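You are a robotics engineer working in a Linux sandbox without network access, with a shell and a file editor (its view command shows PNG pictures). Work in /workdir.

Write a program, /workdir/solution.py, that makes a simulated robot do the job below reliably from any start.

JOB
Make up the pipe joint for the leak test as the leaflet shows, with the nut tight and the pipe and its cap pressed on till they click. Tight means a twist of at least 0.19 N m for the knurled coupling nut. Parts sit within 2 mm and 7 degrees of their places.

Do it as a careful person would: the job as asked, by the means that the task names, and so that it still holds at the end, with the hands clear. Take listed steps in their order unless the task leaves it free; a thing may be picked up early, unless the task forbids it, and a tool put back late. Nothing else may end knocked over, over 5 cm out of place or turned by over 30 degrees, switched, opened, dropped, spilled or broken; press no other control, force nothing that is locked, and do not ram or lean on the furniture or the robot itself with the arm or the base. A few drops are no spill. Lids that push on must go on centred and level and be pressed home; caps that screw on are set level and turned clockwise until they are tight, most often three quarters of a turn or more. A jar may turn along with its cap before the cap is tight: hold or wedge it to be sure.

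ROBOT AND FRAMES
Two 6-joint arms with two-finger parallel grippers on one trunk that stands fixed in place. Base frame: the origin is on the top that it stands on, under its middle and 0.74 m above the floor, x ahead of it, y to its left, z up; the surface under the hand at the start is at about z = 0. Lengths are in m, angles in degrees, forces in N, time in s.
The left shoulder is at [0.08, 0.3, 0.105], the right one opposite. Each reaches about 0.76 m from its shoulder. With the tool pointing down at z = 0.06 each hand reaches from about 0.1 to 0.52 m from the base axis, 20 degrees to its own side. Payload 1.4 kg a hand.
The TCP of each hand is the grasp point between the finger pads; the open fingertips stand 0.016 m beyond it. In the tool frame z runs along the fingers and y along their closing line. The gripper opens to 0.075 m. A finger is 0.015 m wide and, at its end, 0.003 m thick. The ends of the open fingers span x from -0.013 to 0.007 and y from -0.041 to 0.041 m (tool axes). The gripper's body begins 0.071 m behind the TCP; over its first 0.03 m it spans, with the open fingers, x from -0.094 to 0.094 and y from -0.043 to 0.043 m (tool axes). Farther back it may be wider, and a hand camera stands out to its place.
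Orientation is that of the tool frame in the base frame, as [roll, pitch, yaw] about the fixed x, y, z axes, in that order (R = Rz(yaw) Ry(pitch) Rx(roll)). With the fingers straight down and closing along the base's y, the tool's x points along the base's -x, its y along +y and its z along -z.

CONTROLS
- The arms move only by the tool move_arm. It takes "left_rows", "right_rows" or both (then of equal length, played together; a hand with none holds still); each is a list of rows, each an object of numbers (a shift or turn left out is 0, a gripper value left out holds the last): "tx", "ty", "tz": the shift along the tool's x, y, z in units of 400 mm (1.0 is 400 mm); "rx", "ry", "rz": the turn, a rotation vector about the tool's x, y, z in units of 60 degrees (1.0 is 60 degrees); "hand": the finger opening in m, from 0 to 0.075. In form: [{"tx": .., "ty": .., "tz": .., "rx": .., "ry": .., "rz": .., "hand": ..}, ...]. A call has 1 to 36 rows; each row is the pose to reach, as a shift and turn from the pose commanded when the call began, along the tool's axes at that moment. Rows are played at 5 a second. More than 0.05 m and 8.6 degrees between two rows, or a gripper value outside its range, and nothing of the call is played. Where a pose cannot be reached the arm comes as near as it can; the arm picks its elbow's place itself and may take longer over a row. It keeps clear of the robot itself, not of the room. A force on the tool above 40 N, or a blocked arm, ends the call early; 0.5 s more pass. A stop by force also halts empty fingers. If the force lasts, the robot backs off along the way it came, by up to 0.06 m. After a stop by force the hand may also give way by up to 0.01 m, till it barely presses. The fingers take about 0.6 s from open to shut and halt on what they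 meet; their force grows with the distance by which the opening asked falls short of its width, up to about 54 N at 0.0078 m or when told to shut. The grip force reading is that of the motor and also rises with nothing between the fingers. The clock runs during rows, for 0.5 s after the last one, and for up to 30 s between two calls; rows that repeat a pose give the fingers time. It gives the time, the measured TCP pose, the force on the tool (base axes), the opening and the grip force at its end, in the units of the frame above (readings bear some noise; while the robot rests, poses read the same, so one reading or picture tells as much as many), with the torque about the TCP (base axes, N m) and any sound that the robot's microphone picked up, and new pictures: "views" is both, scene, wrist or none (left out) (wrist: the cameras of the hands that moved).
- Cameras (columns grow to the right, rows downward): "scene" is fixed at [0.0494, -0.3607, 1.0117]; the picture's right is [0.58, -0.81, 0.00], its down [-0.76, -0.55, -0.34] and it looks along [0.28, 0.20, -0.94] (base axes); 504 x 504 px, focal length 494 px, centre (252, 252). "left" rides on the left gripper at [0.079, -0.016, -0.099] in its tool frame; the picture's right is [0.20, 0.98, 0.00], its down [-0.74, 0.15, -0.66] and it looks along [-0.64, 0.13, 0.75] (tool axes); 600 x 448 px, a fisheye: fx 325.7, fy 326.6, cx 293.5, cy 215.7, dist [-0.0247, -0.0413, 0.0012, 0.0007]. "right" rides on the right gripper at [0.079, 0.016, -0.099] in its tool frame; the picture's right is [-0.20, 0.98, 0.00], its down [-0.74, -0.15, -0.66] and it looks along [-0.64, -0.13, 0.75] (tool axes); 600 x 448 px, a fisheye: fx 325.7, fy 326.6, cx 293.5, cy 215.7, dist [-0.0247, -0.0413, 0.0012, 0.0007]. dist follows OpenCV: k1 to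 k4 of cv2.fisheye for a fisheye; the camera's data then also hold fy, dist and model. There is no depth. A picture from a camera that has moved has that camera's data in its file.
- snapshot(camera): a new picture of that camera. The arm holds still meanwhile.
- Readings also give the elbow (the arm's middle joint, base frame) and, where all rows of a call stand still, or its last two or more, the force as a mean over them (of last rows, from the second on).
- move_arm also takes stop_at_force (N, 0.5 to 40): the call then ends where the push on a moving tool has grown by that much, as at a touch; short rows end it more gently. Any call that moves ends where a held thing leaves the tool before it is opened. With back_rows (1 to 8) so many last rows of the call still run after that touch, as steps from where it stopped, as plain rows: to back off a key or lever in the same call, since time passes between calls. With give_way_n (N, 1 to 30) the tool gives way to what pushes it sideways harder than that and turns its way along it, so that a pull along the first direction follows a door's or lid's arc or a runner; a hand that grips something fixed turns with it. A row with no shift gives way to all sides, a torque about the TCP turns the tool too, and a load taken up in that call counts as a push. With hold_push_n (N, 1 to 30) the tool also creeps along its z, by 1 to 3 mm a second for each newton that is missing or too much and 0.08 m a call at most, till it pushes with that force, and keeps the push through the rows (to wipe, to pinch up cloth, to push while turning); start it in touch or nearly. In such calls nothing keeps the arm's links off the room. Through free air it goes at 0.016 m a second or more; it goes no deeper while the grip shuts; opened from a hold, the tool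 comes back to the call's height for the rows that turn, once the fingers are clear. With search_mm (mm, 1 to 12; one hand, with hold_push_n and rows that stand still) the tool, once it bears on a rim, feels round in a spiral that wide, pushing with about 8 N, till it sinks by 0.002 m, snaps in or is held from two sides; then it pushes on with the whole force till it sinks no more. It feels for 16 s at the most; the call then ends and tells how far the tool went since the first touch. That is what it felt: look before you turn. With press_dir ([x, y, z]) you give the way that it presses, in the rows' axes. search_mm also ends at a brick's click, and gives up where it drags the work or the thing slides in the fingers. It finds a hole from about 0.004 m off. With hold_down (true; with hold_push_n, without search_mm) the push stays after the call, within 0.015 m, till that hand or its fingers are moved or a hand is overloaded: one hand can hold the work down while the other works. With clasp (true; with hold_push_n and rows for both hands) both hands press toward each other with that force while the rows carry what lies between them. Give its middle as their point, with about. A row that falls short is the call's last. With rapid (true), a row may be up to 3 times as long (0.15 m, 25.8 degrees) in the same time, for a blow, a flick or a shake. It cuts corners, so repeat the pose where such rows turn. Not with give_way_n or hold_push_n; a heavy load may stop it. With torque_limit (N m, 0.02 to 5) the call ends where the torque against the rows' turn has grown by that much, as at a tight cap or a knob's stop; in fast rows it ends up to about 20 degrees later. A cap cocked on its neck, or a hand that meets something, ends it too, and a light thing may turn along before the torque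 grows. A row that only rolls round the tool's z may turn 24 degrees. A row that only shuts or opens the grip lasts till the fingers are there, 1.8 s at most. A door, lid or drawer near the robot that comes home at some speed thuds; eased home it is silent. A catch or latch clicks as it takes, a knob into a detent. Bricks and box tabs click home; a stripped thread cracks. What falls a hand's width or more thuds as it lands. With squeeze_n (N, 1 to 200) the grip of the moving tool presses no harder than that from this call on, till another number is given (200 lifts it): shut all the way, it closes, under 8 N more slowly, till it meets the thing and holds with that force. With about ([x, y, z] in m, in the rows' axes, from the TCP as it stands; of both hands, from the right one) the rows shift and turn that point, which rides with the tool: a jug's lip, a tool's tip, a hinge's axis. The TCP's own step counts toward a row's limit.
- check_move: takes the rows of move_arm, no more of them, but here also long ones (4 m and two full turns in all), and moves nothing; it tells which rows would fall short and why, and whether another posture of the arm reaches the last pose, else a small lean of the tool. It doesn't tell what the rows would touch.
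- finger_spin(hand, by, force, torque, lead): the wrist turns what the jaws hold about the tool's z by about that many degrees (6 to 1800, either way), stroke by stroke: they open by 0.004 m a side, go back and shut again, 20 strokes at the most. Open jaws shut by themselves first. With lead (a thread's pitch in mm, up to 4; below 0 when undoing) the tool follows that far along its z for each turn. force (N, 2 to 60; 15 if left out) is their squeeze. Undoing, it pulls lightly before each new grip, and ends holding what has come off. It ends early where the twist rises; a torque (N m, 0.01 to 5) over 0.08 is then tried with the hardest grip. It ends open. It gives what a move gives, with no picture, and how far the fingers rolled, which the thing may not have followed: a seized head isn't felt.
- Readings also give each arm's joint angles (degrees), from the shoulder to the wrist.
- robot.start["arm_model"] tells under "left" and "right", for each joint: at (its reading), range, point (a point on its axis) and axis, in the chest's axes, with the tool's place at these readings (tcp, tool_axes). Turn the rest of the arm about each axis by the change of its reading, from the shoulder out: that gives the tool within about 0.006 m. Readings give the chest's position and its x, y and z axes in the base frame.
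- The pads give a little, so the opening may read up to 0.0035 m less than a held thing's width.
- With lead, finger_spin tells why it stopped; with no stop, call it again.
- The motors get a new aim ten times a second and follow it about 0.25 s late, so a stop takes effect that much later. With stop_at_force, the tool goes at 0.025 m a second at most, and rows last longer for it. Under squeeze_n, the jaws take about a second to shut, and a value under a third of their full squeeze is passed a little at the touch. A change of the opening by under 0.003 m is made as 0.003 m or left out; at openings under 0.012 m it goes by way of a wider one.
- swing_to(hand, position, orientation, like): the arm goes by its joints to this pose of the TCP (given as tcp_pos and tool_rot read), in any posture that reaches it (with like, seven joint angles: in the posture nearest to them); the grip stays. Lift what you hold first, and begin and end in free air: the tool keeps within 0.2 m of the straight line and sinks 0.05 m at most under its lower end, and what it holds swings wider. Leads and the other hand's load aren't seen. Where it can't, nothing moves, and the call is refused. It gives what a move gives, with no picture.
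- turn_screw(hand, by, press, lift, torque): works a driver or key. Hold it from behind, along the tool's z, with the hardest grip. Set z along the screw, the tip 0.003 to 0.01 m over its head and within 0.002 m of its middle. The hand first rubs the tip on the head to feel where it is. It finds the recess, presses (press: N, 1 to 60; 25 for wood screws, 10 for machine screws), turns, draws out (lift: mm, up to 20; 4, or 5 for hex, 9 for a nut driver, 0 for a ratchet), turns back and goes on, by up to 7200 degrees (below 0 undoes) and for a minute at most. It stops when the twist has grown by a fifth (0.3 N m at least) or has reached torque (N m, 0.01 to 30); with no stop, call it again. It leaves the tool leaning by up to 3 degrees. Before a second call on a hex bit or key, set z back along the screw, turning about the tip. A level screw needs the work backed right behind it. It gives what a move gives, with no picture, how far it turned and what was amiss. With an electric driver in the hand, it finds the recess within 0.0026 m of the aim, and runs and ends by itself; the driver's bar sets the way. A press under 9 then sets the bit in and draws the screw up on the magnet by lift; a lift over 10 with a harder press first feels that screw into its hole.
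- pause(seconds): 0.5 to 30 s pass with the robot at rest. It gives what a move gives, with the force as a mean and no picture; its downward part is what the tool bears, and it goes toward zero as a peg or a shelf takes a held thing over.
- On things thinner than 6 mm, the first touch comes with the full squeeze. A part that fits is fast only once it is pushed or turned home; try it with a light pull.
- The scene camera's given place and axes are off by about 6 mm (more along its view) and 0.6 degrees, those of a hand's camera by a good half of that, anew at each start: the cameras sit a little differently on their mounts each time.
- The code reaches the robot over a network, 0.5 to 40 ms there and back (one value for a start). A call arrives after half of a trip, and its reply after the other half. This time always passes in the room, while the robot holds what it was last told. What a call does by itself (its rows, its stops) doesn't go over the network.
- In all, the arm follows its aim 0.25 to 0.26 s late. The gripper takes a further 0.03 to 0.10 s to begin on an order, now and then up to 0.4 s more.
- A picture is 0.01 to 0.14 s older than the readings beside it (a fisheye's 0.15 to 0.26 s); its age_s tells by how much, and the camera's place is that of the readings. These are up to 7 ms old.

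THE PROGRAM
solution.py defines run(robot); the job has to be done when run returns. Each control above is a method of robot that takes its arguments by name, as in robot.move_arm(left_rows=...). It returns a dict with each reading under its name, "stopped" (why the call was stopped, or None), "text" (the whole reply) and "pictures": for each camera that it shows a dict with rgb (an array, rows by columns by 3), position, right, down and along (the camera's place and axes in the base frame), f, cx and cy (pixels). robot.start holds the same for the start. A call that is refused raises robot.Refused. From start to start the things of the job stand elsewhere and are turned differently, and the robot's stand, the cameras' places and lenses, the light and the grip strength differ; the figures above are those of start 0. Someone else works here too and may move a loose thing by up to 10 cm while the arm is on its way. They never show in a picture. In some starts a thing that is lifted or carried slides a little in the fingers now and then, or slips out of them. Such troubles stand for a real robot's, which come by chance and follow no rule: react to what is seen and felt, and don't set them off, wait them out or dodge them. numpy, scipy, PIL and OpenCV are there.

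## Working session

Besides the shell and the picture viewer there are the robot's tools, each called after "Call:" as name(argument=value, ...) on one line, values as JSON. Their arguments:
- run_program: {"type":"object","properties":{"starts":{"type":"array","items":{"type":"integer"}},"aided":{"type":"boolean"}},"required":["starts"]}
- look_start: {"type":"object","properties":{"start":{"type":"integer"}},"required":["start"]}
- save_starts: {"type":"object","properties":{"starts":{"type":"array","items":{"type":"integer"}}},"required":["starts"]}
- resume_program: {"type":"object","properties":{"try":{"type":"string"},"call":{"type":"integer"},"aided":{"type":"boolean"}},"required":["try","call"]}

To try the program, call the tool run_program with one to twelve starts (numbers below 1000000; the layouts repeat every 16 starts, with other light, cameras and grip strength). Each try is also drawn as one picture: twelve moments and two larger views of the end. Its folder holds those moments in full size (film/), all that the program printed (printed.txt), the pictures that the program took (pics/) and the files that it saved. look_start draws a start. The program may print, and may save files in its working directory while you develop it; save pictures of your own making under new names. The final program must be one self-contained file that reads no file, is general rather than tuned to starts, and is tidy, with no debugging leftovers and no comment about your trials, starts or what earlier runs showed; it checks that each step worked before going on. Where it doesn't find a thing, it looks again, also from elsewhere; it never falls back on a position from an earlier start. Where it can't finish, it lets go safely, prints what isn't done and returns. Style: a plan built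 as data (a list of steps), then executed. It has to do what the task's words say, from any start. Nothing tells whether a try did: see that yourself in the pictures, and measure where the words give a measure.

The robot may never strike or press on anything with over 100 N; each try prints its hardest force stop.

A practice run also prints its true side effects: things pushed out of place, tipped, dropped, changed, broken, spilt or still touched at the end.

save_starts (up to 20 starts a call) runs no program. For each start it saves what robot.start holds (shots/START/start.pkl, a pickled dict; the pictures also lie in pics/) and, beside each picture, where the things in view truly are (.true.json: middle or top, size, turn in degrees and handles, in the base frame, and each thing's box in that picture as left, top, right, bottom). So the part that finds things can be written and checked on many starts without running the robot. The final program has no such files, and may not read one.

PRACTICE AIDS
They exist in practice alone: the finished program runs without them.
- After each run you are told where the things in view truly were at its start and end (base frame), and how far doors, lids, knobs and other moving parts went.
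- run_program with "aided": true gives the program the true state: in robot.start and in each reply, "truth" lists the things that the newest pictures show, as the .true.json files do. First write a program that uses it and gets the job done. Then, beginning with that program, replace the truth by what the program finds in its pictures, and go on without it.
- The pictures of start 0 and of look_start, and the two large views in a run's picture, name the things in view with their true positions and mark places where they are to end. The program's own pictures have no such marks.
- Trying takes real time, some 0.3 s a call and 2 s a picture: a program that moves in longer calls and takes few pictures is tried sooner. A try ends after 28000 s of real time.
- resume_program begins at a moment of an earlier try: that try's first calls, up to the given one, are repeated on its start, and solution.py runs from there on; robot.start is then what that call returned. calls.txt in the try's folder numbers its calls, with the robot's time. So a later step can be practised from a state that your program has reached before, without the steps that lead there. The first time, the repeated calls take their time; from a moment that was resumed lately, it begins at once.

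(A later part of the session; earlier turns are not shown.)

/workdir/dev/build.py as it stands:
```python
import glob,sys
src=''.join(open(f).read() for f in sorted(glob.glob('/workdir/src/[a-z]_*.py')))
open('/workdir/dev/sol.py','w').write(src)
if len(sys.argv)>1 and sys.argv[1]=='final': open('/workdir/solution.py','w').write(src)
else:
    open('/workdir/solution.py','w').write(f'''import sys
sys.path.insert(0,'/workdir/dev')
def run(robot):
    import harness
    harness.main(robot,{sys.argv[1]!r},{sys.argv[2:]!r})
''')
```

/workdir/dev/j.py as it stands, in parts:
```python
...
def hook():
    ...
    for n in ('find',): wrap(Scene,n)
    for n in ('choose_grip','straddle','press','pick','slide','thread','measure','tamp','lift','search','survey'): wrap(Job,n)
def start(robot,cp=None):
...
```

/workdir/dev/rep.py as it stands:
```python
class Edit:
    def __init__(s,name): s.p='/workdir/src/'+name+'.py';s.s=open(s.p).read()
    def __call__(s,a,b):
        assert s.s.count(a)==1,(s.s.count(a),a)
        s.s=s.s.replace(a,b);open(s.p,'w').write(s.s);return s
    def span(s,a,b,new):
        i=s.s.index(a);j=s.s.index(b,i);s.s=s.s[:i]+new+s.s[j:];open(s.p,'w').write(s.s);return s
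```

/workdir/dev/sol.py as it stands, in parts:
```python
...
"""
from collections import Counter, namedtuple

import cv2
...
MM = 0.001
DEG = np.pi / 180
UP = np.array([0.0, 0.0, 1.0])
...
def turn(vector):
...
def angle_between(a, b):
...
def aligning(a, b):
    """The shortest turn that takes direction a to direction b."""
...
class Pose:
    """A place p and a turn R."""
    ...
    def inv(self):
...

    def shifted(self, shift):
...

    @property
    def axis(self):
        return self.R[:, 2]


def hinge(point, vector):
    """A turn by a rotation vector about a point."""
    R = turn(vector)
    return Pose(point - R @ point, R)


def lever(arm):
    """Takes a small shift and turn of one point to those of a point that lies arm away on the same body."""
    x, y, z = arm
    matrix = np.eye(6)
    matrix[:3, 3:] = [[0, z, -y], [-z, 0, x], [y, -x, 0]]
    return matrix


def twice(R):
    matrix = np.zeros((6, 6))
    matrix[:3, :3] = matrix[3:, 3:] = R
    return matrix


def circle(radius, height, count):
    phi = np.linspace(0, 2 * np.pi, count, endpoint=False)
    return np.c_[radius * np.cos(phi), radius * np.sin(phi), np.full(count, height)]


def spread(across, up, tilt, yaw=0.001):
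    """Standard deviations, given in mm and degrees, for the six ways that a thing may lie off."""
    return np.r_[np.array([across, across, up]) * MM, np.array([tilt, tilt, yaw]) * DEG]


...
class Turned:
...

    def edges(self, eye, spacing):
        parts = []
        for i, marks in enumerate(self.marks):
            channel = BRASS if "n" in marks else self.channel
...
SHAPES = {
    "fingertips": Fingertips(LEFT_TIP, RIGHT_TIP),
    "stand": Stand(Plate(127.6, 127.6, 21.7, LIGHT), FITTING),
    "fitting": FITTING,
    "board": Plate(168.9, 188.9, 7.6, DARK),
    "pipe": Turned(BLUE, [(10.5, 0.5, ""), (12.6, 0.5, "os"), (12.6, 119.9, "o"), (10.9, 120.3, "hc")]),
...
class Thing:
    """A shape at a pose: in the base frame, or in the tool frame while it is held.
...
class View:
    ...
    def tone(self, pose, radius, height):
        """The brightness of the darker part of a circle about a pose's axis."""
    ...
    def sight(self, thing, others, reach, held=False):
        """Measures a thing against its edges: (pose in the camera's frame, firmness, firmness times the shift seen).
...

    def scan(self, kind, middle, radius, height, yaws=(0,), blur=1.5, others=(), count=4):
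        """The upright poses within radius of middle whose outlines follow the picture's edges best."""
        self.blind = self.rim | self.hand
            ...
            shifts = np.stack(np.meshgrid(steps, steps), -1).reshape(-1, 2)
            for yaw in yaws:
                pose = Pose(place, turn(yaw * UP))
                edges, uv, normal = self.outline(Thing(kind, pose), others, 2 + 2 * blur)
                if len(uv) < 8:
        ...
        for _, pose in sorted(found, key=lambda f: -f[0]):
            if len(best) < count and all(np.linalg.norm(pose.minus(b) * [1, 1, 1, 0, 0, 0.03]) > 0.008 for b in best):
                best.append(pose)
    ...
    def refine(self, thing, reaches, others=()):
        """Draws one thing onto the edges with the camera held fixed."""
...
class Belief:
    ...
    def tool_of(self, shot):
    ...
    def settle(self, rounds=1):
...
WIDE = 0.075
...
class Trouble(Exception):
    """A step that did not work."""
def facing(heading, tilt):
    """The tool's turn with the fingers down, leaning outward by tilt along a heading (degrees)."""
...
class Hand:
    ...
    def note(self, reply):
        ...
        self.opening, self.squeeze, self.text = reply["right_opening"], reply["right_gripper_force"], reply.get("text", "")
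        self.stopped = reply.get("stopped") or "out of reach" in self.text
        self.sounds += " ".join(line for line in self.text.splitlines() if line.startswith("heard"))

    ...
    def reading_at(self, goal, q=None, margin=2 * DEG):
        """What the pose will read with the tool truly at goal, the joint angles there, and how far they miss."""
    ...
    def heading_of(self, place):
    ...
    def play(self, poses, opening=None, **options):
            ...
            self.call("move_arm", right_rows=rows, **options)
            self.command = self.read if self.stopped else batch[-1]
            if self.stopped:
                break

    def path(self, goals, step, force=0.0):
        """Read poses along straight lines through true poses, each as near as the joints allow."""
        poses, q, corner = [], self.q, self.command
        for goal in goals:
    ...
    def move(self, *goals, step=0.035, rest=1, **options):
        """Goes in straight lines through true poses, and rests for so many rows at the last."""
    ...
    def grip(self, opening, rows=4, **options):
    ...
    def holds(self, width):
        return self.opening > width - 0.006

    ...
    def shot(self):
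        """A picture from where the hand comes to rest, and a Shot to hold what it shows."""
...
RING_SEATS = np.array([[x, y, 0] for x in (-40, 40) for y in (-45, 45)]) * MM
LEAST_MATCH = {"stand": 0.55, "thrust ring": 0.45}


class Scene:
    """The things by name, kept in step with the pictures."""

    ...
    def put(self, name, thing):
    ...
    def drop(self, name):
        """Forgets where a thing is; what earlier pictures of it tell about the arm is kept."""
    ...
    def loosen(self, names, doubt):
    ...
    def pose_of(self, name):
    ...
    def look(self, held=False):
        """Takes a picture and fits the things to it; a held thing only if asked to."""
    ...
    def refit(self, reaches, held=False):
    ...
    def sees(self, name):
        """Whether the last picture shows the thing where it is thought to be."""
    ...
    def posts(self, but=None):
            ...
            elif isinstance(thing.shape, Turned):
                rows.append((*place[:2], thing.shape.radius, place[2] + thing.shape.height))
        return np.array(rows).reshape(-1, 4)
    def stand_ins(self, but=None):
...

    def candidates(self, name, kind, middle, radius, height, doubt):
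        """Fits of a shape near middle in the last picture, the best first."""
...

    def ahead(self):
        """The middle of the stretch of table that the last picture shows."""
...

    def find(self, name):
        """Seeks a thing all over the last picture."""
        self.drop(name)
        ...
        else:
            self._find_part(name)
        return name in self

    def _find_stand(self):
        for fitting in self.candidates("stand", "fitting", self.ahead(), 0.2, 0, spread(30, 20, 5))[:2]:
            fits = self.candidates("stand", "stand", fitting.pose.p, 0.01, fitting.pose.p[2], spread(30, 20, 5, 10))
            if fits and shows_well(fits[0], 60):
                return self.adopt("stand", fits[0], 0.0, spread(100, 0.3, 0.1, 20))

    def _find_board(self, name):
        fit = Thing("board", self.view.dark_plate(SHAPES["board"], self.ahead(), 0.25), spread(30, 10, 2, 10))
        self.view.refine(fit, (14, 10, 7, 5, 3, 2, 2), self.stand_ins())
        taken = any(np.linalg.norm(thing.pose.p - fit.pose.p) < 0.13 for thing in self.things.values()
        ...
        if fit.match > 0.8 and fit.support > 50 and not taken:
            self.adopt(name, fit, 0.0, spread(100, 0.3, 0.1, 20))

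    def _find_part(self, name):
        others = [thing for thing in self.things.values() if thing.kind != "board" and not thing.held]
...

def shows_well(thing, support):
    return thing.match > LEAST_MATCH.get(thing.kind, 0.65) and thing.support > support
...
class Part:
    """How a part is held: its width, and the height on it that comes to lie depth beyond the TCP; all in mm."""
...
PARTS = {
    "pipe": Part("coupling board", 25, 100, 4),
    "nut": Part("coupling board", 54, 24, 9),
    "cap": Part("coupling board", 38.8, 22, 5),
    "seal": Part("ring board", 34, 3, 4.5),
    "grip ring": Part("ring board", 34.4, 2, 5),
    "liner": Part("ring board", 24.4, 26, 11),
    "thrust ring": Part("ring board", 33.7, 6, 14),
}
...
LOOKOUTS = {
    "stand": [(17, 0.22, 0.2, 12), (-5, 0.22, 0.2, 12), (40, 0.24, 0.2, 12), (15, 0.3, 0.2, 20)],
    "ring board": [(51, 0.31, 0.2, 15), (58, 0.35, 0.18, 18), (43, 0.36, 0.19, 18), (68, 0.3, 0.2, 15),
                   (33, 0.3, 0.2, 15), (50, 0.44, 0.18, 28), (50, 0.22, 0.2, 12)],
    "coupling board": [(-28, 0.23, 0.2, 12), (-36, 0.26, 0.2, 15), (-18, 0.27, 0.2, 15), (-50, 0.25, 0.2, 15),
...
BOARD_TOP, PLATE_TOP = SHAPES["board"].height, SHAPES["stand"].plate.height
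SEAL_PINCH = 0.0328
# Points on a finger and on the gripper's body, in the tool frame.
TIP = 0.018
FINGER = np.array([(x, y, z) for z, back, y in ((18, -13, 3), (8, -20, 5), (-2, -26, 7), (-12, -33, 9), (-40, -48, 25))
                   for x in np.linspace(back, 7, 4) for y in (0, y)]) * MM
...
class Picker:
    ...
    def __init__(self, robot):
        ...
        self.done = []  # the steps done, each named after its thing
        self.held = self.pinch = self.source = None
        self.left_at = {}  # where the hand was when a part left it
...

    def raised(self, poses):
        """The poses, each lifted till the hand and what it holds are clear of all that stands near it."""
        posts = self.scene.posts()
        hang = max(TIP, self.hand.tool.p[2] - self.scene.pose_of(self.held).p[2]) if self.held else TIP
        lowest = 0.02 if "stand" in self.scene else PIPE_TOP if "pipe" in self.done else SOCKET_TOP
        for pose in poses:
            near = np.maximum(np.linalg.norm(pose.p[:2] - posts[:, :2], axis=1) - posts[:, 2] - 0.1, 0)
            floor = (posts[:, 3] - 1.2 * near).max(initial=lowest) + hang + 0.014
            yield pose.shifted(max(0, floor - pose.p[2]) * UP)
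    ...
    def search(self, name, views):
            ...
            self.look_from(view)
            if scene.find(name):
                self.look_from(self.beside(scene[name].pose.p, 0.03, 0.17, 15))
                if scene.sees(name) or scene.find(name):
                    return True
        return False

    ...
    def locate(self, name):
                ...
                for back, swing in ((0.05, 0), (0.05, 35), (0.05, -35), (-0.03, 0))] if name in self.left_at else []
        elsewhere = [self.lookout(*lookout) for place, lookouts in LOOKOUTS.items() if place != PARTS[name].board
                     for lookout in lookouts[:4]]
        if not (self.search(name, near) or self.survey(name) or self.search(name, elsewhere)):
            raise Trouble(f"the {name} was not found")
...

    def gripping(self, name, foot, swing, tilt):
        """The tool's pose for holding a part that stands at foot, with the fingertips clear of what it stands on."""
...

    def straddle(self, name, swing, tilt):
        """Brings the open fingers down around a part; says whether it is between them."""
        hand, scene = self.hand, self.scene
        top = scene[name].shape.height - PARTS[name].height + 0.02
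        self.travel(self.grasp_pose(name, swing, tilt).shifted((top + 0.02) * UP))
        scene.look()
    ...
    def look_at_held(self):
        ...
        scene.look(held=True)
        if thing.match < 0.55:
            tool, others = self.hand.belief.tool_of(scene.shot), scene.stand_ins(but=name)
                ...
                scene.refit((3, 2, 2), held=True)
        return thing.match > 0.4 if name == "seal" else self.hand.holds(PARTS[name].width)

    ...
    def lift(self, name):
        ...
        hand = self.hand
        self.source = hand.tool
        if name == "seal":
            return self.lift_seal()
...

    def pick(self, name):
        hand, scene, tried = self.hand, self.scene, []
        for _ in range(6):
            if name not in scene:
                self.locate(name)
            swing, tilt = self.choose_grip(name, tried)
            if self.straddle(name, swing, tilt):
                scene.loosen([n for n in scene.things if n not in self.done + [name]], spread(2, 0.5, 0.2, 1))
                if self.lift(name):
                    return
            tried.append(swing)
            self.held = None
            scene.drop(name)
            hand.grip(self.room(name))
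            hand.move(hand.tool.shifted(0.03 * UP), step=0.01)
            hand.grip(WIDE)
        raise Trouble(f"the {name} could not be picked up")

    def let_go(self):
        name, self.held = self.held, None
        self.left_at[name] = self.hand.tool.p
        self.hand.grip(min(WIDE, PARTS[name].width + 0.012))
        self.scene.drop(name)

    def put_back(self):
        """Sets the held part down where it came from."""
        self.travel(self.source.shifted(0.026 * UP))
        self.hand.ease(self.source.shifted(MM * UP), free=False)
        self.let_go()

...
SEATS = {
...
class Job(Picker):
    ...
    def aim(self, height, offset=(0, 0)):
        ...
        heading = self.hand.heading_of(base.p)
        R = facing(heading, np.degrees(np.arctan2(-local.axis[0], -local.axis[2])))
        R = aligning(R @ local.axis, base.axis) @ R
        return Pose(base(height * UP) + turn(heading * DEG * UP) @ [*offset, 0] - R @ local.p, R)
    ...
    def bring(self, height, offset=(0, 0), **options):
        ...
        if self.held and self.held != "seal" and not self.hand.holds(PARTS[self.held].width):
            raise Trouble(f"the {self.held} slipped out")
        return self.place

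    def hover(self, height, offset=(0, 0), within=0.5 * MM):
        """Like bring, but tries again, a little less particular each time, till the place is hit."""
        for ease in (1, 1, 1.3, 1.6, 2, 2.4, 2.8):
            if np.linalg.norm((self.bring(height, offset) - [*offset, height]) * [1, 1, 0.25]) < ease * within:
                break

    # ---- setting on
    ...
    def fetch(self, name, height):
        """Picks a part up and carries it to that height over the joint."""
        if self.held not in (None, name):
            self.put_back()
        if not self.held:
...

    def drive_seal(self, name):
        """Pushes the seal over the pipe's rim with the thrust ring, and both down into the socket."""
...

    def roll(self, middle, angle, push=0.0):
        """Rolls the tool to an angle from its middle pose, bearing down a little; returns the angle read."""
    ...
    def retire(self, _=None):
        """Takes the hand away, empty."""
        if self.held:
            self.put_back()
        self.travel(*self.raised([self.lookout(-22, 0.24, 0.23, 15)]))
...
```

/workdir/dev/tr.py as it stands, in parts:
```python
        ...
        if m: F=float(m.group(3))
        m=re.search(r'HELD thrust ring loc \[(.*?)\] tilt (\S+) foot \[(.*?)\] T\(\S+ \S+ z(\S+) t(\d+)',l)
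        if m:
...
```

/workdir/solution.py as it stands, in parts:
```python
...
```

```bash
cd /workdir/dev; cp -r ../src src52; python - <<'E'
from rep import Edit
e=Edit('a_head')
e('from collections import Counter, namedtuple\n','import re\nfrom collections import Counter, namedtuple\n')
e('''def spread(across''','''def slant(pose):
    return angle_between(pose.axis, UP)


def spread(across''')

e=Edit('e_hand')
e('''        self.stopped = reply.get("stopped") or "out of reach" in self.text
''','''        self.fell_short = re.search(r"out of reach.*?row (\\d+)", self.text)
        self.stopped = bool(reply.get("stopped") or self.fell_short)
''')
e('''            self.command = self.read if self.stopped else batch[-1]
            if self.stopped:
                break
''','''            if self.stopped:
                pressing = self.fell_short and self.force[2] > 5
                self.command = batch[int(self.fell_short[1]) - 1] if pressing else self.read
                break
            self.command = batch[-1]
''')
e('return self.opening > width - 0.006','return self.opening > width - 0.007')

e=Edit('b_shapes')
e('''    def edges(self, eye, spacing):
        parts = []
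        for i, marks in enumerate(self.marks):''','''    def span(self, pose):
        """The heights of its lowest and its highest point at that pose."""
        along, across = pose.p[2] + self.rz[:, 1] * pose.axis[2], self.rz[:, 0] * np.hypot(*pose.axis[:2])
        return (along - across).min(), (along + across).max()

    def stances(self, slants):
        """Poses in which it rests on the ground, with its middle over the origin and its axis at these slants."""
        turns = [turn(yaw * DEG * UP) @ turn([0, angle * DEG, 0])
                 for angle in slants for yaw in range(0, 360 if angle % 180 else 1, 15)]
        poses = [Pose(-R[:, 2] * self.height / 2, R) for R in turns]
        return [pose.shifted(-self.span(pose)[0] * UP) for pose in poses]

    def edges(self, eye, spacing):
        parts = []
        for i, marks in enumerate(self.marks):''')

e=Edit('c_vision')
e('''    def scan(self, kind, middle, radius, height, yaws=(0,), blur=1.5, others=(), count=4):
        """The upright poses within radius of middle whose outlines follow the picture's edges best."""''',
'''    def scan(self, kind, middle, radius, height, stances, blur, others, count=4):
        """Of all stances within radius of middle, the poses whose outlines follow the picture's edges best."""''')
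e('''            for yaw in yaws:
                pose = Pose(place, turn(yaw * UP))
''','''            for pose in (stance.shifted(place) for stance in stances):
''')
e('[1, 1, 1, 0, 0, 0.03]) > 0.008','np.repeat([1, 0.03], 3)) > 0.008')

e=Edit('f_scene')
e('''LEAST_MATCH = {"stand": 0.55, "thrust ring": 0.45}
''','''LEAST_MATCH = {"stand": 0.55, "thrust ring": 0.45}
# The slants (degrees) at which a part may come to rest after a fall.
FALLEN = {"pipe": (90,), "thrust ring": (90,), "grip ring": (90, 180), "nut": (90, 180), "liner": (90, 180),
          "cap": (90, 140)}
''')
e('''                rows.append((*place[:2], thing.shape.radius, place[2] + thing.shape.height))''',
'''                rows.append((*place[:2], thing.shape.radius, thing.shape.span(thing.pose)[1]))''')
e.span('    def candidates(','    def ahead(','''    def candidates(self, name, kind, middle, radius, height, doubt, stances=(Pose(),)):
        """Fits of a shape near middle in the last picture."""
        others, rough = self.stand_ins(but=name), kind in ("stand", "fitting")
        fits = [Thing(kind, pose, doubt)
                for pose in self.view.scan(kind, middle, radius, height, stances, 4 if rough else 1.5, others)]
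        for fit in fits:
            self.view.refine(fit, (14, 10, 7, 5, 3, 2, 2) if rough else (5, 3, 2, 2), others)
        return fits

    def adopt(self, name, fit, pose, doubt):
        """Takes a fit in the last picture for the thing, which is expected at about that pose."""
        thing = self.put(name, Thing(fit.kind, pose, doubt))
        self.belief.things.append(thing)
        self.shot.sightings[thing] = self.view.sight(fit, self.stand_ins(but=name), 2)
        self.belief.settle(3)
        self.refit((4, 3, 2, 2))

''')
e('''    def find(self, name):
        """Seeks a thing all over the last picture."""''','''    def find(self, name, fallen=False):
        """Seeks a thing all over the last picture; a part that may have fallen also on its side and upside down."""''')
e('            self._find_part(name)\n','            self._find_part(name, FALLEN.get(name, ()) if fallen else ())\n')
e.span('    def _find_stand(','    def _find_board(','''    def _find_stand(self):
        stances = [Pose(R=turn(yaw * DEG * UP)) for yaw in range(0, 90, 6)]
        for fitting in ranked(self.candidates("stand", "fitting", self.ahead(), 0.2, 0, spread(30, 20, 5)))[:2]:
            place = fitting.pose.p
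            for fit in ranked(self.candidates("stand", "stand", place, 0.01, place[2], spread(30, 20, 5, 10), stances))[:1]:
                if shows_well(fit, 60):
                    return self.adopt("stand", fit, standing(fit.pose, 0), spread(100, 0.3, 0.1, 20))

''')
e('self.adopt(name, fit, 0.0, spread(100, 0.3, 0.1, 20))','self.adopt(name, fit, standing(fit.pose, 0), spread(100, 0.3, 0.1, 20))')
e.span('    def _find_part(','def shows_well','''    def _find_part(self, name, slants):
        shape = SHAPES[name]
        others = [thing for thing in self.things.values() if thing.kind != "board" and not thing.held]
        fits = self.candidates(name, name, self.ahead(), 0.2, 0.012, spread(20, 6, 0.5))
        if slants:
            fits += self.candidates(name, name, self.ahead(), 0.2, 0.004, spread(20, 6, 6, 8), shape.stances(slants))
        for fit in ranked(fits):
            middle, low = fit.pose(shape.height / 2 * UP), shape.span(fit.pose)[0]
            taken = any(np.linalg.norm((other.pose.p - middle)[:2]) < shape.radius + 0.008 for other in others)
            pale = name == "thrust ring" and self.view.tone(fit.pose, 0.0168, 0.006) > 0.38 * self.view.tone(fit.pose, 0.035, 0)
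            if shows_well(fit, 25) and -0.01 < low < 0.032 and not taken and not pale:
                if slant(fit.pose) < 30:
                    return self.adopt(name, fit, standing(fit.pose, 0.012), spread(100, 6, 0.3))
                return self.adopt(name, fit, fit.pose.shifted((0.004 - low) * UP), spread(100, 6, 6, 10))


def standing(pose, height):
    return Pose(np.r_[pose.p[:2], height], aligning(pose.axis, UP) @ pose.R)


def ranked(fits):
    return sorted(fits, key=lambda fit: -fit.support * fit.match / (fit.support + 15))


''')

e=Edit('g_job')
e('"thrust ring": Part("ring board", 33.7, 6, 14),','"thrust ring": Part("ring board", 33.7, 6, 15),')
e('''SEAL_PINCH = 0.0328
''','''SEAL_PINCH = 0.032
# The most that the tool may lean (degrees) with its fingertips near the table.
LOW_TILT = 38
''')
e('self.held = self.pinch = self.source = None','self.held = self.pinch = None')
e('''        hang = max(TIP, self.hand.tool.p[2] - self.scene.pose_of(self.held).p[2]) if self.held else TIP
        lowest = 0.02 if "stand" in self.scene else PIPE_TOP if "pipe" in self.done else SOCKET_TOP
        for pose in poses:
''','''        lowest = 0.02 if "stand" in self.scene else PIPE_TOP if "pipe" in self.done else SOCKET_TOP
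        for pose in poses:
            hang = max(TIP, pose.p[2] - self.underside(pose)) if self.held else TIP
''')
e('''    def raised(self, poses):''','''    def underside(self, tool):
        """How high the held part's lowest point is with the tool at that pose."""
        return SHAPES[self.held].span(tool @ self.scene[self.held].pose)[0]

    def raised(self, poses):''')
e('''            if scene.find(name):
                self.look_from(self.beside(scene[name].pose.p, 0.03, 0.17, 15))
                if scene.sees(name) or scene.find(name):
                    return True
''','''            if scene.find(name, fallen=True):
                self.look_from(self.beside(self.grip_point(name), 0.03, 0.17, 15))
                if scene.sees(name) or scene.find(name, fallen=True):
                    return True
''')
e('''        elsewhere = [self.lookout(*lookout) for place, lookouts in LOOKOUTS.items() if place != PARTS[name].board
                     for lookout in lookouts[:4]]
        if not (self.search(name, near) or self.survey(name) or self.search(name, elsewhere)):''',
'''        everywhere = [self.lookout(*lookout) for lookouts in LOOKOUTS.values() for lookout in lookouts]
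        if not (self.search(name, near) or self.survey(name) or self.search(name, everywhere)):''')
e.span('    def gripping(','    def straddle(','''    def grip_point(self, name):
        """Where a part is to be held; one that is upside down, by its middle."""
        thing = self.scene[name]
        return thing.pose((thing.shape.height / 2 if slant(thing.pose) > 120 else PARTS[name].height) * UP)

    def gripping(self, name, point, swing, tilt):
        """The tool's pose for holding a part at that point."""
        R = facing(self.hand.heading_of(point) + swing, tilt)
        return Pose(point - PARTS[name].depth * R[:, 2], R)

    def grasp_pose(self, name, swing, tilt):
        """The tool's pose for taking a part, with the fingertips clear of what it rests on."""
        thing = self.scene[name]
        pose, low = self.gripping(name, self.grip_point(name), swing, tilt), thing.shape.span(thing.pose)[0]
        on_stand = np.linalg.norm((thing.pose.p - self.scene["stand"].pose.p)[:2]) < 0.08 and low > PLATE_TOP - 0.005
        floor = PLATE_TOP if on_stand else BOARD_TOP if low > BOARD_TOP / 2 else 0
        return pose.shifted(max(0, floor + (-0.4 if name == "seal" else 2.4) * MM - pose(FINGER)[:, 2].min()) * UP)

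    def room(self, name):
        return min(WIDE, PARTS[name].width + 0.014)

    def miss(self, pose):
        """By how many mm the arm falls short of a pose."""
        return self.hand.reading_at(pose, margin=4 * DEG)[2] / MM

    def grips(self, name):
        """The swings and tilts with which a part may be taken, each with what speaks against it."""
        pose = self.scene[name].pose
        if slant(pose) < 30:
            mouth = self.scene["stand"].pose(((SOCKET_TOP if name == "pipe" else PIPE_TOP) + 0.012) * UP)
            for tilt in range(15, 46, 5):
                above = self.miss(self.gripping(name, mouth + PARTS[name].height * UP, 0, tilt))
                yield from ((swing, tilt, above + tilt / 10) for swing in range(-75, 76, 15))
        elif slant(pose) > 160:
            yield from ((swing, LOW_TILT, 0) for swing in range(-75, 76, 15))
        else:
            along = np.degrees(np.arctan2(*pose.axis[1::-1])) - self.hand.heading_of(self.grip_point(name))
            for tilt in range(LOW_TILT, -LOW_TILT, -8):
                yield (along + 180) % 360 - 180, -tilt, (LOW_TILT - tilt) / 3
                yield along % 360 - 180, tilt, (LOW_TILT - tilt) / 3

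    def choose_grip(self, name, tried):
        """The swing and tilt that keep the hand clear of other things and within its reach."""
        posts = self.scene.posts(but=name)
        points = np.vstack([BODY] + [(FINGER + [0, opening / 2, 0]) * [1, side, 1]
                                     for opening in (self.room(name), PARTS[name].width) for side in (-1, 1)])
        options = []
        for swing, tilt, cost in self.grips(name):
            tight = max(0, 0.007 - gap(self.grasp_pose(name, swing, tilt)(points), posts))
            options.append((cost + abs(swing) / 25 + tight / MM + 3 * sum(abs(swing - s) < 20 for s in tried), swing, tilt))
        best = (np.inf,)
        for cost, swing, tilt in sorted(options):
            if cost < best[0]:
                best = min(best, (cost + 3 * self.miss(self.grasp_pose(name, swing, tilt).shifted(0.03 * UP)), swing, tilt))
        return best[1:]

''')
e('''        top = scene[name].shape.height - PARTS[name].height + 0.02
''','''        top = SHAPES[name].span(scene[name].pose)[1] - self.grip_point(name)[2] + 0.02
''')
e.span('        if thing.match < 0.55:','        return thing.match > 0.4 if','''        if thing.match < (0.55 if name == "seal" else 0.7):
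            tool, others = self.hand.belief.tool_of(scene.shot), scene.stand_ins(but=name)
            trials = [self.in_hand((hinge(thing.pose(PARTS[name].height * UP), [0, pivot * DEG, 0]) @ thing.pose)
                                   .shifted(slide * MM * self.pinch.axis), tool)
                      for slide in range(-9, 7, 3) for pivot in range(-24, 25, 4)]
            for trial in trials:
                scene.view.refine(trial, (3, 2, 2), others)
            best = max(trials, key=lambda trial: trial.match * trial.support)
            if best.match * best.support > 1.15 * thing.match * thing.support:
                thing = scene.put(name, self.in_hand(tool.inv() @ best.pose))
                scene.refit((3, 2, 2), held=True)
''')
e('''        self.source = hand.tool
''','')
e.span('    def pick(self','\0' if False else '    def let_go(','''    def pick(self, name):
        """Takes a part so that it can go onto the joint; one that has fallen over is first stood up."""
        hand, scene, tried = self.hand, self.scene, []
        for _ in range(6):
            if name not in scene:
                self.locate(name)
            swing, tilt = self.choose_grip(name, tried)
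            fallen = slant(scene[name].pose) > 30
            if self.straddle(name, swing, tilt):
                scene.loosen([n for n in scene.things if n not in self.done + [name]], spread(2, 0.5, 0.2, 1))
                if self.lift(name):
                    if not fallen:
                        return
                    self.set_down()
                    continue
            tried.append(swing)
            self.held = None
            scene.drop(name)
            hand.grip(self.room(name))
            self.back_off()
        raise Trouble(f"the {name} could not be picked up")

    def back_off(self):
        self.hand.move(self.hand.tool.shifted(0.03 * UP), step=0.01)
        self.hand.grip(WIDE)

    # ---- setting down

''')
s=e.s;i=s.index('    def put_back(')
e.s=s[:i]+'''    @property
    def held_tilt(self):
        """The tool's tilt at which the held part is upright."""
        axis = self.scene[self.held].pose.axis
        return float(np.degrees(np.arctan2(-axis[0], -axis[2])))

    def free_spot(self):
        """A place on the table beside the stand that is clear of all things and easy to reach."""
        things = [thing for thing in self.scene.things.values() if not thing.held]

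        def merit(spot):
            room = min(np.linalg.norm((thing.pose.p - spot)[:2]) - thing.shape.radius for thing in things)
            return min(room, 0.03) - 0.2 * abs(np.linalg.norm((spot - self.hand.chain.points[0])[:2]) - 0.32)

        return max(self.scene["stand"].pose.p * [1, 1, 0] + circle(0.135, 0, 24), key=merit)

    def set_down(self):
        """Stands the held part on the table, as upright as the hand can hold it there."""
        spot, posts, local = self.free_spot(), self.scene.posts(), self.scene[self.held].pose
        tilt = self.held_tilt if self.held == "pipe" else np.clip(self.held_tilt, -LOW_TILT, LOW_TILT)
        options = []
        for swing in range(-105, 106, 15):
            R = facing(self.hand.heading_of(spot) + swing, tilt)
            pose = Pose(spot - R @ local.p, R)
            pose = pose.shifted(-min(self.underside(pose), pose(FINGER)[:, 2].min()) * UP)
            tight = max(0, 0.02 - gap(pose(BODY), posts)) / MM
            options.append((abs(swing) / 25 + tight + 3 * self.miss(pose.shifted(0.03 * UP)), swing, pose))
        pose = min(options)[2]
        self.travel(pose.shifted(0.025 * UP))
        self.scene.look()
        self.hand.ease(pose.shifted(-MM * UP), free=False)
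        self.let_go()
        self.back_off()
'''
open(e.p,'w').write(e.s)

e=Edit('h_joint')
e('''        R = facing(heading, np.degrees(np.arctan2(-local.axis[0], -local.axis[2])))
''','''        R = facing(heading, self.held_tilt if self.held else 15)
''')
e('''        for ease in (1, 1, 1.3, 1.6, 2, 2.4, 2.8):
            if np.linalg.norm((self.bring(height, offset) - [*offset, height]) * [1, 1, 0.25]) < ease * within:
                break
''','''        lag = self.hand.lag
        for ease in (1, 1, 1.3, 1.6, 2, 2.4, 2.8):
            if np.linalg.norm((self.bring(height, offset) - [*offset, height]) * [1, 1, 0.25]) < ease * within:
                return
        self.hand.lag = lag
''')
e('''            raise Trouble(f"the {self.held} slipped out")

    def fetch(''','''            raise Trouble(f"the {self.held} slipped out")
        part = PARTS[self.held]
        if not 0 < self.held_tilt < 50 or self.held != "seal" and self.steered(part.height * UP)[2] < part.depth - 6 * MM:
            self.set_down()
            raise Trouble("the part has shifted too far in the fingers")

    def fetch(''')
e('''        if self.held not in (None, name):
            self.put_back()''','''        if self.held not in (None, name):
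            self.set_down()''')
e('''        if self.held:
            self.put_back()''','''        if self.held:
            self.set_down()''')
e.span('    def drive_seal(','    def roll(','''    def push_over_rim(self, offset):
        """With the held thrust ring, pushes the seal over the pipe's rim and follows it onto the pipe."""
        for force in (20, 24, 27, 30):
            self.hover(PIPE_TOP + 0.0055, offset)
            height = self.bring(PIPE_TOP + 0.001, offset / 2, shake=2.5, free=False, force=force)[2]
            if height < PIPE_TOP - 0.007:
                return
            self.hand.move(self.aim(PIPE_TOP + 0.005), self.aim(PIPE_TOP + 0.02), step=0.005)
            self.check_held()
            self.hover(PIPE_TOP + 0.0055)
            if self.bring(PIPE_TOP - 0.003, step=0.0015, free=False)[2] < PIPE_TOP + 0.001:
                break
            offset = offset / 2
        self.thread()

    def drive_seal(self, name):
        """Pushes the seal onto the pipe with the thrust ring, and both down into the socket."""
        if not self.push_again(name):
            offset = np.zeros(2)
            if "seal" in self.scene:
                offset = self.on_axis(self.grip_point("seal"))[:2] * 0.7
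            self.fetch(name, PIPE_TOP + 0.02)
            self.scene.drop("seal")
            self.push_over_rim(offset)
            self.set_on(name)
        if abs(self.heights[name] - SEATS[name].home) > 0.004:
            raise Trouble("the seal and the thrust ring did not go home")

''')
E
grep -n "pose_of\|def doubt\|\.doubt(\|def forget\|\.forget(\|set_profile\|\.source" ../src/*.py; sed -i "s/'lift','search','survey')/'lift','search','survey','set_down','push_over_rim')/" j.py
python build.py j.go 0 3 052_start67/cp_2.pkl
```

```text
../src/b_shapes.py:50:        self.set_profile(np.array([c[:2] for c in corners], float) * MM)
../src/b_shapes.py:52:    def set_profile(self, rz):
../src/d_belief.py:106:    def doubt(self, thing):
../src/d_belief.py:204:    def forget(self, thing):
../src/f_scene.py:44:    def pose_of(self, name):
```

Call:
resume_program(try="052_start67", call=222, aided=true)

```text
start 67: the program ran to its end; ended at 517 s after 137 calls; force stops 0; side effects: none; picture: runs/054_start67/film.png
truly, at the start (base frame, m): fitting stand middle [0.28, -0.2, 0.043], turned -90.0 degrees; rubber seal middle [0.25, 0.04, 0.023], turned -90.0 degrees; thrust ring middle [0.25, 0.12, 0.022], turned -90.0 degrees; grip ring middle [0.34, 0.04, 0.023], turned -90.0 degrees; pipe liner middle [0.302, 0.126, 0.022], turned -116.0 degrees; marked pipe middle [0.337, -0.523, 0.068], turned -100.0 degrees; knurled coupling nut middle [0.281, -0.529, 0.029], turned -103.0 degrees; push-on cap middle [0.352, -0.444, 0.031], turned -100.0 degrees; coupling board middle [0.295, -0.474, 0.014], turned -100.0 degrees; ring board middle [0.295, 0.08, 0.012], turned -90.0 degrees
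truly, at the end (base frame, m): fitting stand middle [0.28, -0.2, 0.043], turned -90.0 degrees; thrust ring middle [0.267, -0.2, 0.081], turned -136.0 degrees; grip ring middle [0.34, 0.04, 0.023], turned -90.0 degrees; pipe liner middle [0.302, 0.126, 0.022], turned -116.0 degrees; marked pipe middle [0.267, -0.2, 0.1], turned -34.0 degrees; knurled coupling nut middle [0.281, -0.529, 0.029], turned -103.0 degrees; push-on cap middle [0.351, -0.444, 0.031], turned -100.0 degrees; pipe joint leaflet middle [0.529, -0.193, 0.133], turned -88.0 degrees; ring board middle [0.295, 0.08, 0.012], turned -90.0 degrees; coupling board middle [0.295, -0.474, 0.014], turned -100.0 degrees
```

```bash
cd /workdir/dev; python l2.py 54 238 400 | sed 's/thrust ring loc/loc/; s/pip[.0-9/]* thr[.0-9/]*//; s/sta[.0-9/]* .*TIPS/TIPS/' | cut -c1-150; python th.py 54 246 330 | sed 's/marked([^)]*)//'
```

```text
#238 9 z39.7 F-1,-2,-1 o48.8/0 @240 | gri.97/124 thr.69/148 lin1.00/11
  > straddle thrust ring 0 20 -> True
#241 4 h0.0 z39.8 F1,-0,-0 o32.3/51
#242 17 z64.7 F0,-0,-1 o32.3/51 @244 | thr.68/146 loc [ .4 .1 14.6] tilt .5 foot [128.9 292.9 41.7] T(249 120 z41 t0 y-90)
  > lift thrust ring -> True
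  > pick thrust ring -> None
#245 17 z197.3 F1,0,1 o32.3/50 @247 |  loc [ .4 .1 14.6] tilt 1.8 foot [ 3.0 .7 177.6 ] T(270 -198 z177 t2 y-130)
#248 13 z185.6 F1,-0,-1 o32.3/51 @250 |  loc [ .4 .1 14.6] tilt .2 foot [ -.3 -.1 165.9] T(267 -200 z166 t0 y-131)
#251 27 z177.4 F-1,-1,21 o32.3/50 @253 |  loc [ .4 .1 14.6] tilt 1.1 foot [ -2.3 .0 163.5] T(265 -201 z163 t0 y-131)
#254 16 z197.0 F0,-1,-1 o32.3/50 @256 |  loc [ .5 .1 14.7] tilt 2.3 foot [ -1.7 .4 177.4] T(266 -201 z176 t3 y-131)
#257 13 z186.5 F-1,-1,0 o32.3/50 @259 |  loc [ .5 .1 14.7] tilt .2 foot [ -1.3 .0 167.2] T(266 -200 z166 t0 y-131)
#260 9 z183.8 F1,-0,0 o32.3/51 @262 |  loc [ .5 .1 14.7] tilt .1 foot [ .0 .3 163.9] T(267 -200 z164 t0 y-131)
#263 9 z185.6 F0,0,-1 o32.1/50 @265 |  loc [ .5 .1 14.7] tilt .3 foot [ .0 1.4 166.0] T(266 -199 z166 t0 y-131)
#266 9 z184.9 F-1,-0,-1 o32.1/51 @268 |  loc [ .5 .1 14.7] tilt .1 foot [ -.2 -.8 165.5 ] T(267 -201 z165 t0 y-131)
#269 9 z184.7 F-0,1,-0 o32.1/51 @271 |  loc [ .5 .1 14.7] tilt .0 foot [ -.1 .4 165.0] T(267 -200 z165 t0 y-131)
#272 14 z183.1 F-1,-0,4 o32.1/51 @274 |  loc [ .5 .1 14.7] tilt 1.6 foot [ 1.5 .5 163.4] T(268 -199 z163 t1 y-131)
#275 11 z185.6 F-0,-0,-1 o32.1/50 @277 |  loc [ .5 .1 14.7] tilt .1 foot [ .0 -.2 166.1] T(267 -201 z166 t0 y-131)
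#278 32 z171.3 F-1,-2,22 o32.1/50 @280 |  loc [ .5 .1 14.7] tilt .6 foot [ -4.9 .0 157.8] T(263 -202 z153 t13 y-134)
#281 19 z197.4 F-1,-1,-2 o31.9/50 @283 |  loc [ .6 .0 15.1] tilt .6 foot [ -2.8 -.1 177.2] T(265 -201 z174 t12 y-135)
#284 14 z183.6 F-0,-1,-0 o31.9/49 @286 |  loc [ .2 .0 14.1] tilt .2 foot [ .9 -.0 165.1] T(268 -200 z165 t0 y-135)
#287 9 z184.2 F1,-0,1 o31.9/49 @289 |  loc [ .2 .0 14.1] tilt .2 foot [ -.1 -.3 166.0] T(267 -200 z165 t0 y-135)
#290 15 z179.7 F1,-0,3 o31.9/50 @292 |  loc [ .2 .0 14.1] tilt .9 foot [ .2 .1 161.7] T(267 -200 z161 t1 y-135)
#293 11 z184.0 F2,0,1 o31.9/49 @295 |  loc [ .2 .0 14.1] tilt .4 foot [ .5 .3 165.6] T(267 -199 z165 t0 y-135)
#296 9 z183.5 F-1,-1,-1 o31.9/49 @298 |  loc [ .2 .0 14.1] tilt .1 foot [ -1.4 -.5 165.3] T(266 -201 z165 t0 y-135)
#299 9 z184.0 F0,0,0 o31.9/49 @301 |  loc [ .2 .0 14.1] tilt .2 foot [ .3 -.1 165.7 ] T(268 -200 z165 t0 y-135)
#302 24 z155.8 F0,-0,12 o31.9/49 @304 |  loc [ .2 .0 14.1] tilt 2.2 foot [ -.7 -.4 138.3] T(267 -201 z138 t1 y-136)
  > push_over_rim -> None
#305 13 z146.5 F0,1,14 o31.9/49 @307 |  loc [ .2 .0 14.1] tilt .7 foot [ -.7 -.2 128.5] T(267 -201 z128 t2 y-136)
#308 12 z134.5 F0,-0,13 o31.9/49 @310 |  loc [ .2 .0 14.1] tilt .5 foot [ -.4 -.4 116.5] T(267 -201 z116 t1 y-136)
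#311 13 z119.9 F0,-0,13 o31.9/49 @313 |  loc [ .2 .0 14.1] tilt .3 foot [ -.8 -.5 102.0] T(267 -201 z102 t1 y-136)
#314 13 z105.9 F1,0,14 o31.9/49 @316 |  loc [ .2 .0 14.1] tilt .2 foot [-.5 -.3 88.0] T(267 -201 z87 t1 y-136)
#317 9 z105.0 F-1,0,11 o31.9/49 @319 |  loc [ .2 .0 14.1] tilt .3 foot [-.1 -.5 88.0] T(267 -201 z86 t1 y-136)
#320 12 z101.3 F2,2,17 o31.9/49 @322 | thr.63/138 loc [ .2 .0 14.1] tilt .1 foot [-.0 -.8 84.4] T(267 -201 z83 t1 y-136)
#323 18 z105.0 F1,0,-0 o31.9/49 @325 |  loc [ .2 .0 14.1] tilt .4 foot [-.3 .5 87.1] T(266 -200 z86 t2 y-136)
  > slide 0.08700000000000001 10 18 -> 0.08719060279653254
#326 4 h45.7 z105.0 F1,0,1 o46.0/0
#327 14 z121.2 F0,0,0 o46.0/0 @329 | TIPS [ -.6 -.5 103.1]sealT(267 -200 z78 t179 y126) thruT(267 -200 z83 t1 y-136)
#330 9 z122.4 F-1,0,0 o46.0/0 @332 | TIPS [ -1.5 -.4 104.6]sealT(267 -200 z78 t179 y126) thruT(267 -200 z83 t1 y-136)
#333 9 z122.9 F0,-0,1 o46.0/0 @335 | TIPS [ .4 .3 104.7]sealT(267 -200 z78 t179 y126) thruT(267 -200 z83 t1 y-136)
#336 4 h27.5 z122.9 F1,0,0 o27.9/0
#337 12 z114.8 F-0,-0,-0 o27.9/0 @339 | TIPS [ .1 -.3 96.7]sealT(267 -200 z78 t179 y126) thruT(267 -200 z83 t1 y-136)
#340 17 z111.5 F-1,-1,14 o27.9/0 @342 | TIPS [ .4 -.2 95.4 ]sealT(267 -200 z76 t176 y126) thruT(267 -200 z81 t4 y-136)
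#343 12 z110.0 F-2,-1,16 o27.9/0 @345 | TIPS [ .5 -.3 94.6]sealT(267 -200 z75 t175 y125) thruT(267 -200 z80 t5 y-136)
#346 12 z104.7 F2,0,17 o27.9/0 @348 | TIPS [ .3 -.2 89.1]sealT(267 -200 z70 t175 y125) thruT(267 -200 z74 t5 y-136)
#349 9 z103.9 F1,-1,18 o27.9/0 @351 | TIPS [ .4 -.4 89.0]sealT(267 -200 z70 t176 y125) thruT(267 -200 z75 t4 y-136)
#352 12 z100.9 F-1,-1,21 o27.9/0 @354 | TIPS [ 1.6 -.2 87.8]sealT(267 -200 z70 t180 y125) thruT(268 -200 z75 t0 y-136)
#355 25 z106.8 F0,-0,0 o27.9/0 @357 | TIPS [-.8 .8 89.9]sealT(267 -200 z70 t180 y125) thruT(267 -200 z75 t0 y-136)
  > slide 0.087 8 26 -> 0.08994489605502791
#358 4 z110.9 F0,-0,-0 o27.9/0
#359 4 h50.0 z111.4 F-0,1,0 o50.0/0
  > tamp thrust ring -> None
    sealT(267 -200 z70 t180 y125) thrust ringT(267 -200 z75 t0 y-136)
== checkpoint 3 call 359Traceback (most recent call last):
  File "/workdir/dev/th.py", line 2, in <module>
    run=sorted(glob.glob('/workdir/runs/%03d_start%s'%(int(sys.argv[1].split('_')[0]),sys.argv[1].split('_')[1])))[0]
                                                                                      ~~~~~~~~~~~~~~~~~~~~~~^^^
IndexError: list index out of range
```

```bash
cd /workdir; ls; ls dev src; wc -l src/*; cat dev/build.py
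```

```text
dev
pics
runs
shots
solution.py
src
start0
dev:
__pycache__
base.py
build.py
bundle.py
cam.py
errm.py
ev.py
fit_003_start3.pkl
fit_004_start1.pkl
fit_004_start10.pkl
fit_004_start7.pkl
fitb1.0_003_start3.pkl
fitb1.0_004_start1.pkl
fitb1.0_004_start10.pkl
fitb1.0_004_start7.pkl
fitb1.1_003_start3.pkl
fitb1.1_004_start1.pkl
fitb1.1_004_start10.pkl
fitb1.1_004_start7.pkl
fitb2.2_003_start3.pkl
fitb2.2_004_start1.pkl
fitb2.2_004_start10.pkl
fitb2.2_004_start7.pkl
harness.py
hy.py
j.py
kin.py
l2.py
lag_040_start1.pkl
lag_040_start10.pkl
lag_040_start11.pkl
lag_040_start12.pkl
lag_040_start13.pkl
lag_040_start14.pkl
lag_040_start15.pkl
lag_040_start18.pkl
lag_040_start6.pkl
lag_040_start7.pkl
lag_040_start8.pkl
lag_040_start9.pkl
lagfit.py
ld.py
ld2.py
lg.sh
lib.py
o1.txt
o2.txt
off.py
osc.py
ov.py
p1.py
p2.py
p3.py
pv.py
pv2.py
pv_51_59.pkl
pv_51_60.pkl
pv_51_61.pkl
pv_51_62.pkl
pv_51_63.pkl
pv_51_64.pkl
pv_51_65.pkl
pv_51_66.pkl
pv_51_68.pkl
pv_51_69.pkl
pv_51_70.pkl
pv_52_67.pkl
r1.py
r2.py
r3.py
raw.py
reach.py
reach2.py
rep.py
rr.py
sheet.py
sl.py
sol.py
sol40.py
sol46.py
sol50.py
sol51.py
src40
src52
st.py
t1.py
t2.py
t3.py
t4.py
t5.py
th.py
tr.py
x1.py
x10.py
x2.py
x3.py
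x4.py
x5.py
x6.py
x7.py
x8.py
x9.py

src:
a_head.py
b_shapes.py
c_vision.py
d_belief.py
e_hand.py
f_scene.py
g_job.py
h_joint.py
  109 src/a_head.py
  243 src/b_shapes.py
  268 src/c_vision.py
  207 src/d_belief.py
  165 src/e_hand.py
  155 src/f_scene.py
  343 src/g_job.py
  377 src/h_joint.py
 1867 total
import glob,sys
src=''.join(open(f).read() for f in sorted(glob.glob('/workdir/src/[a-z]_*.py')))
open('/workdir/dev/sol.py','w').write(src)
if len(sys.argv)>1 and sys.argv[1]=='final': open('/workdir/solution.py','w').write(src)
else:
    open('/workdir/solution.py','w').write(f'''import sys
sys.path.insert(0,'/workdir/dev')
def run(robot):
    import harness
    harness.main(robot,{sys.argv[1]!r},{sys.argv[2:]!r})
''')
```

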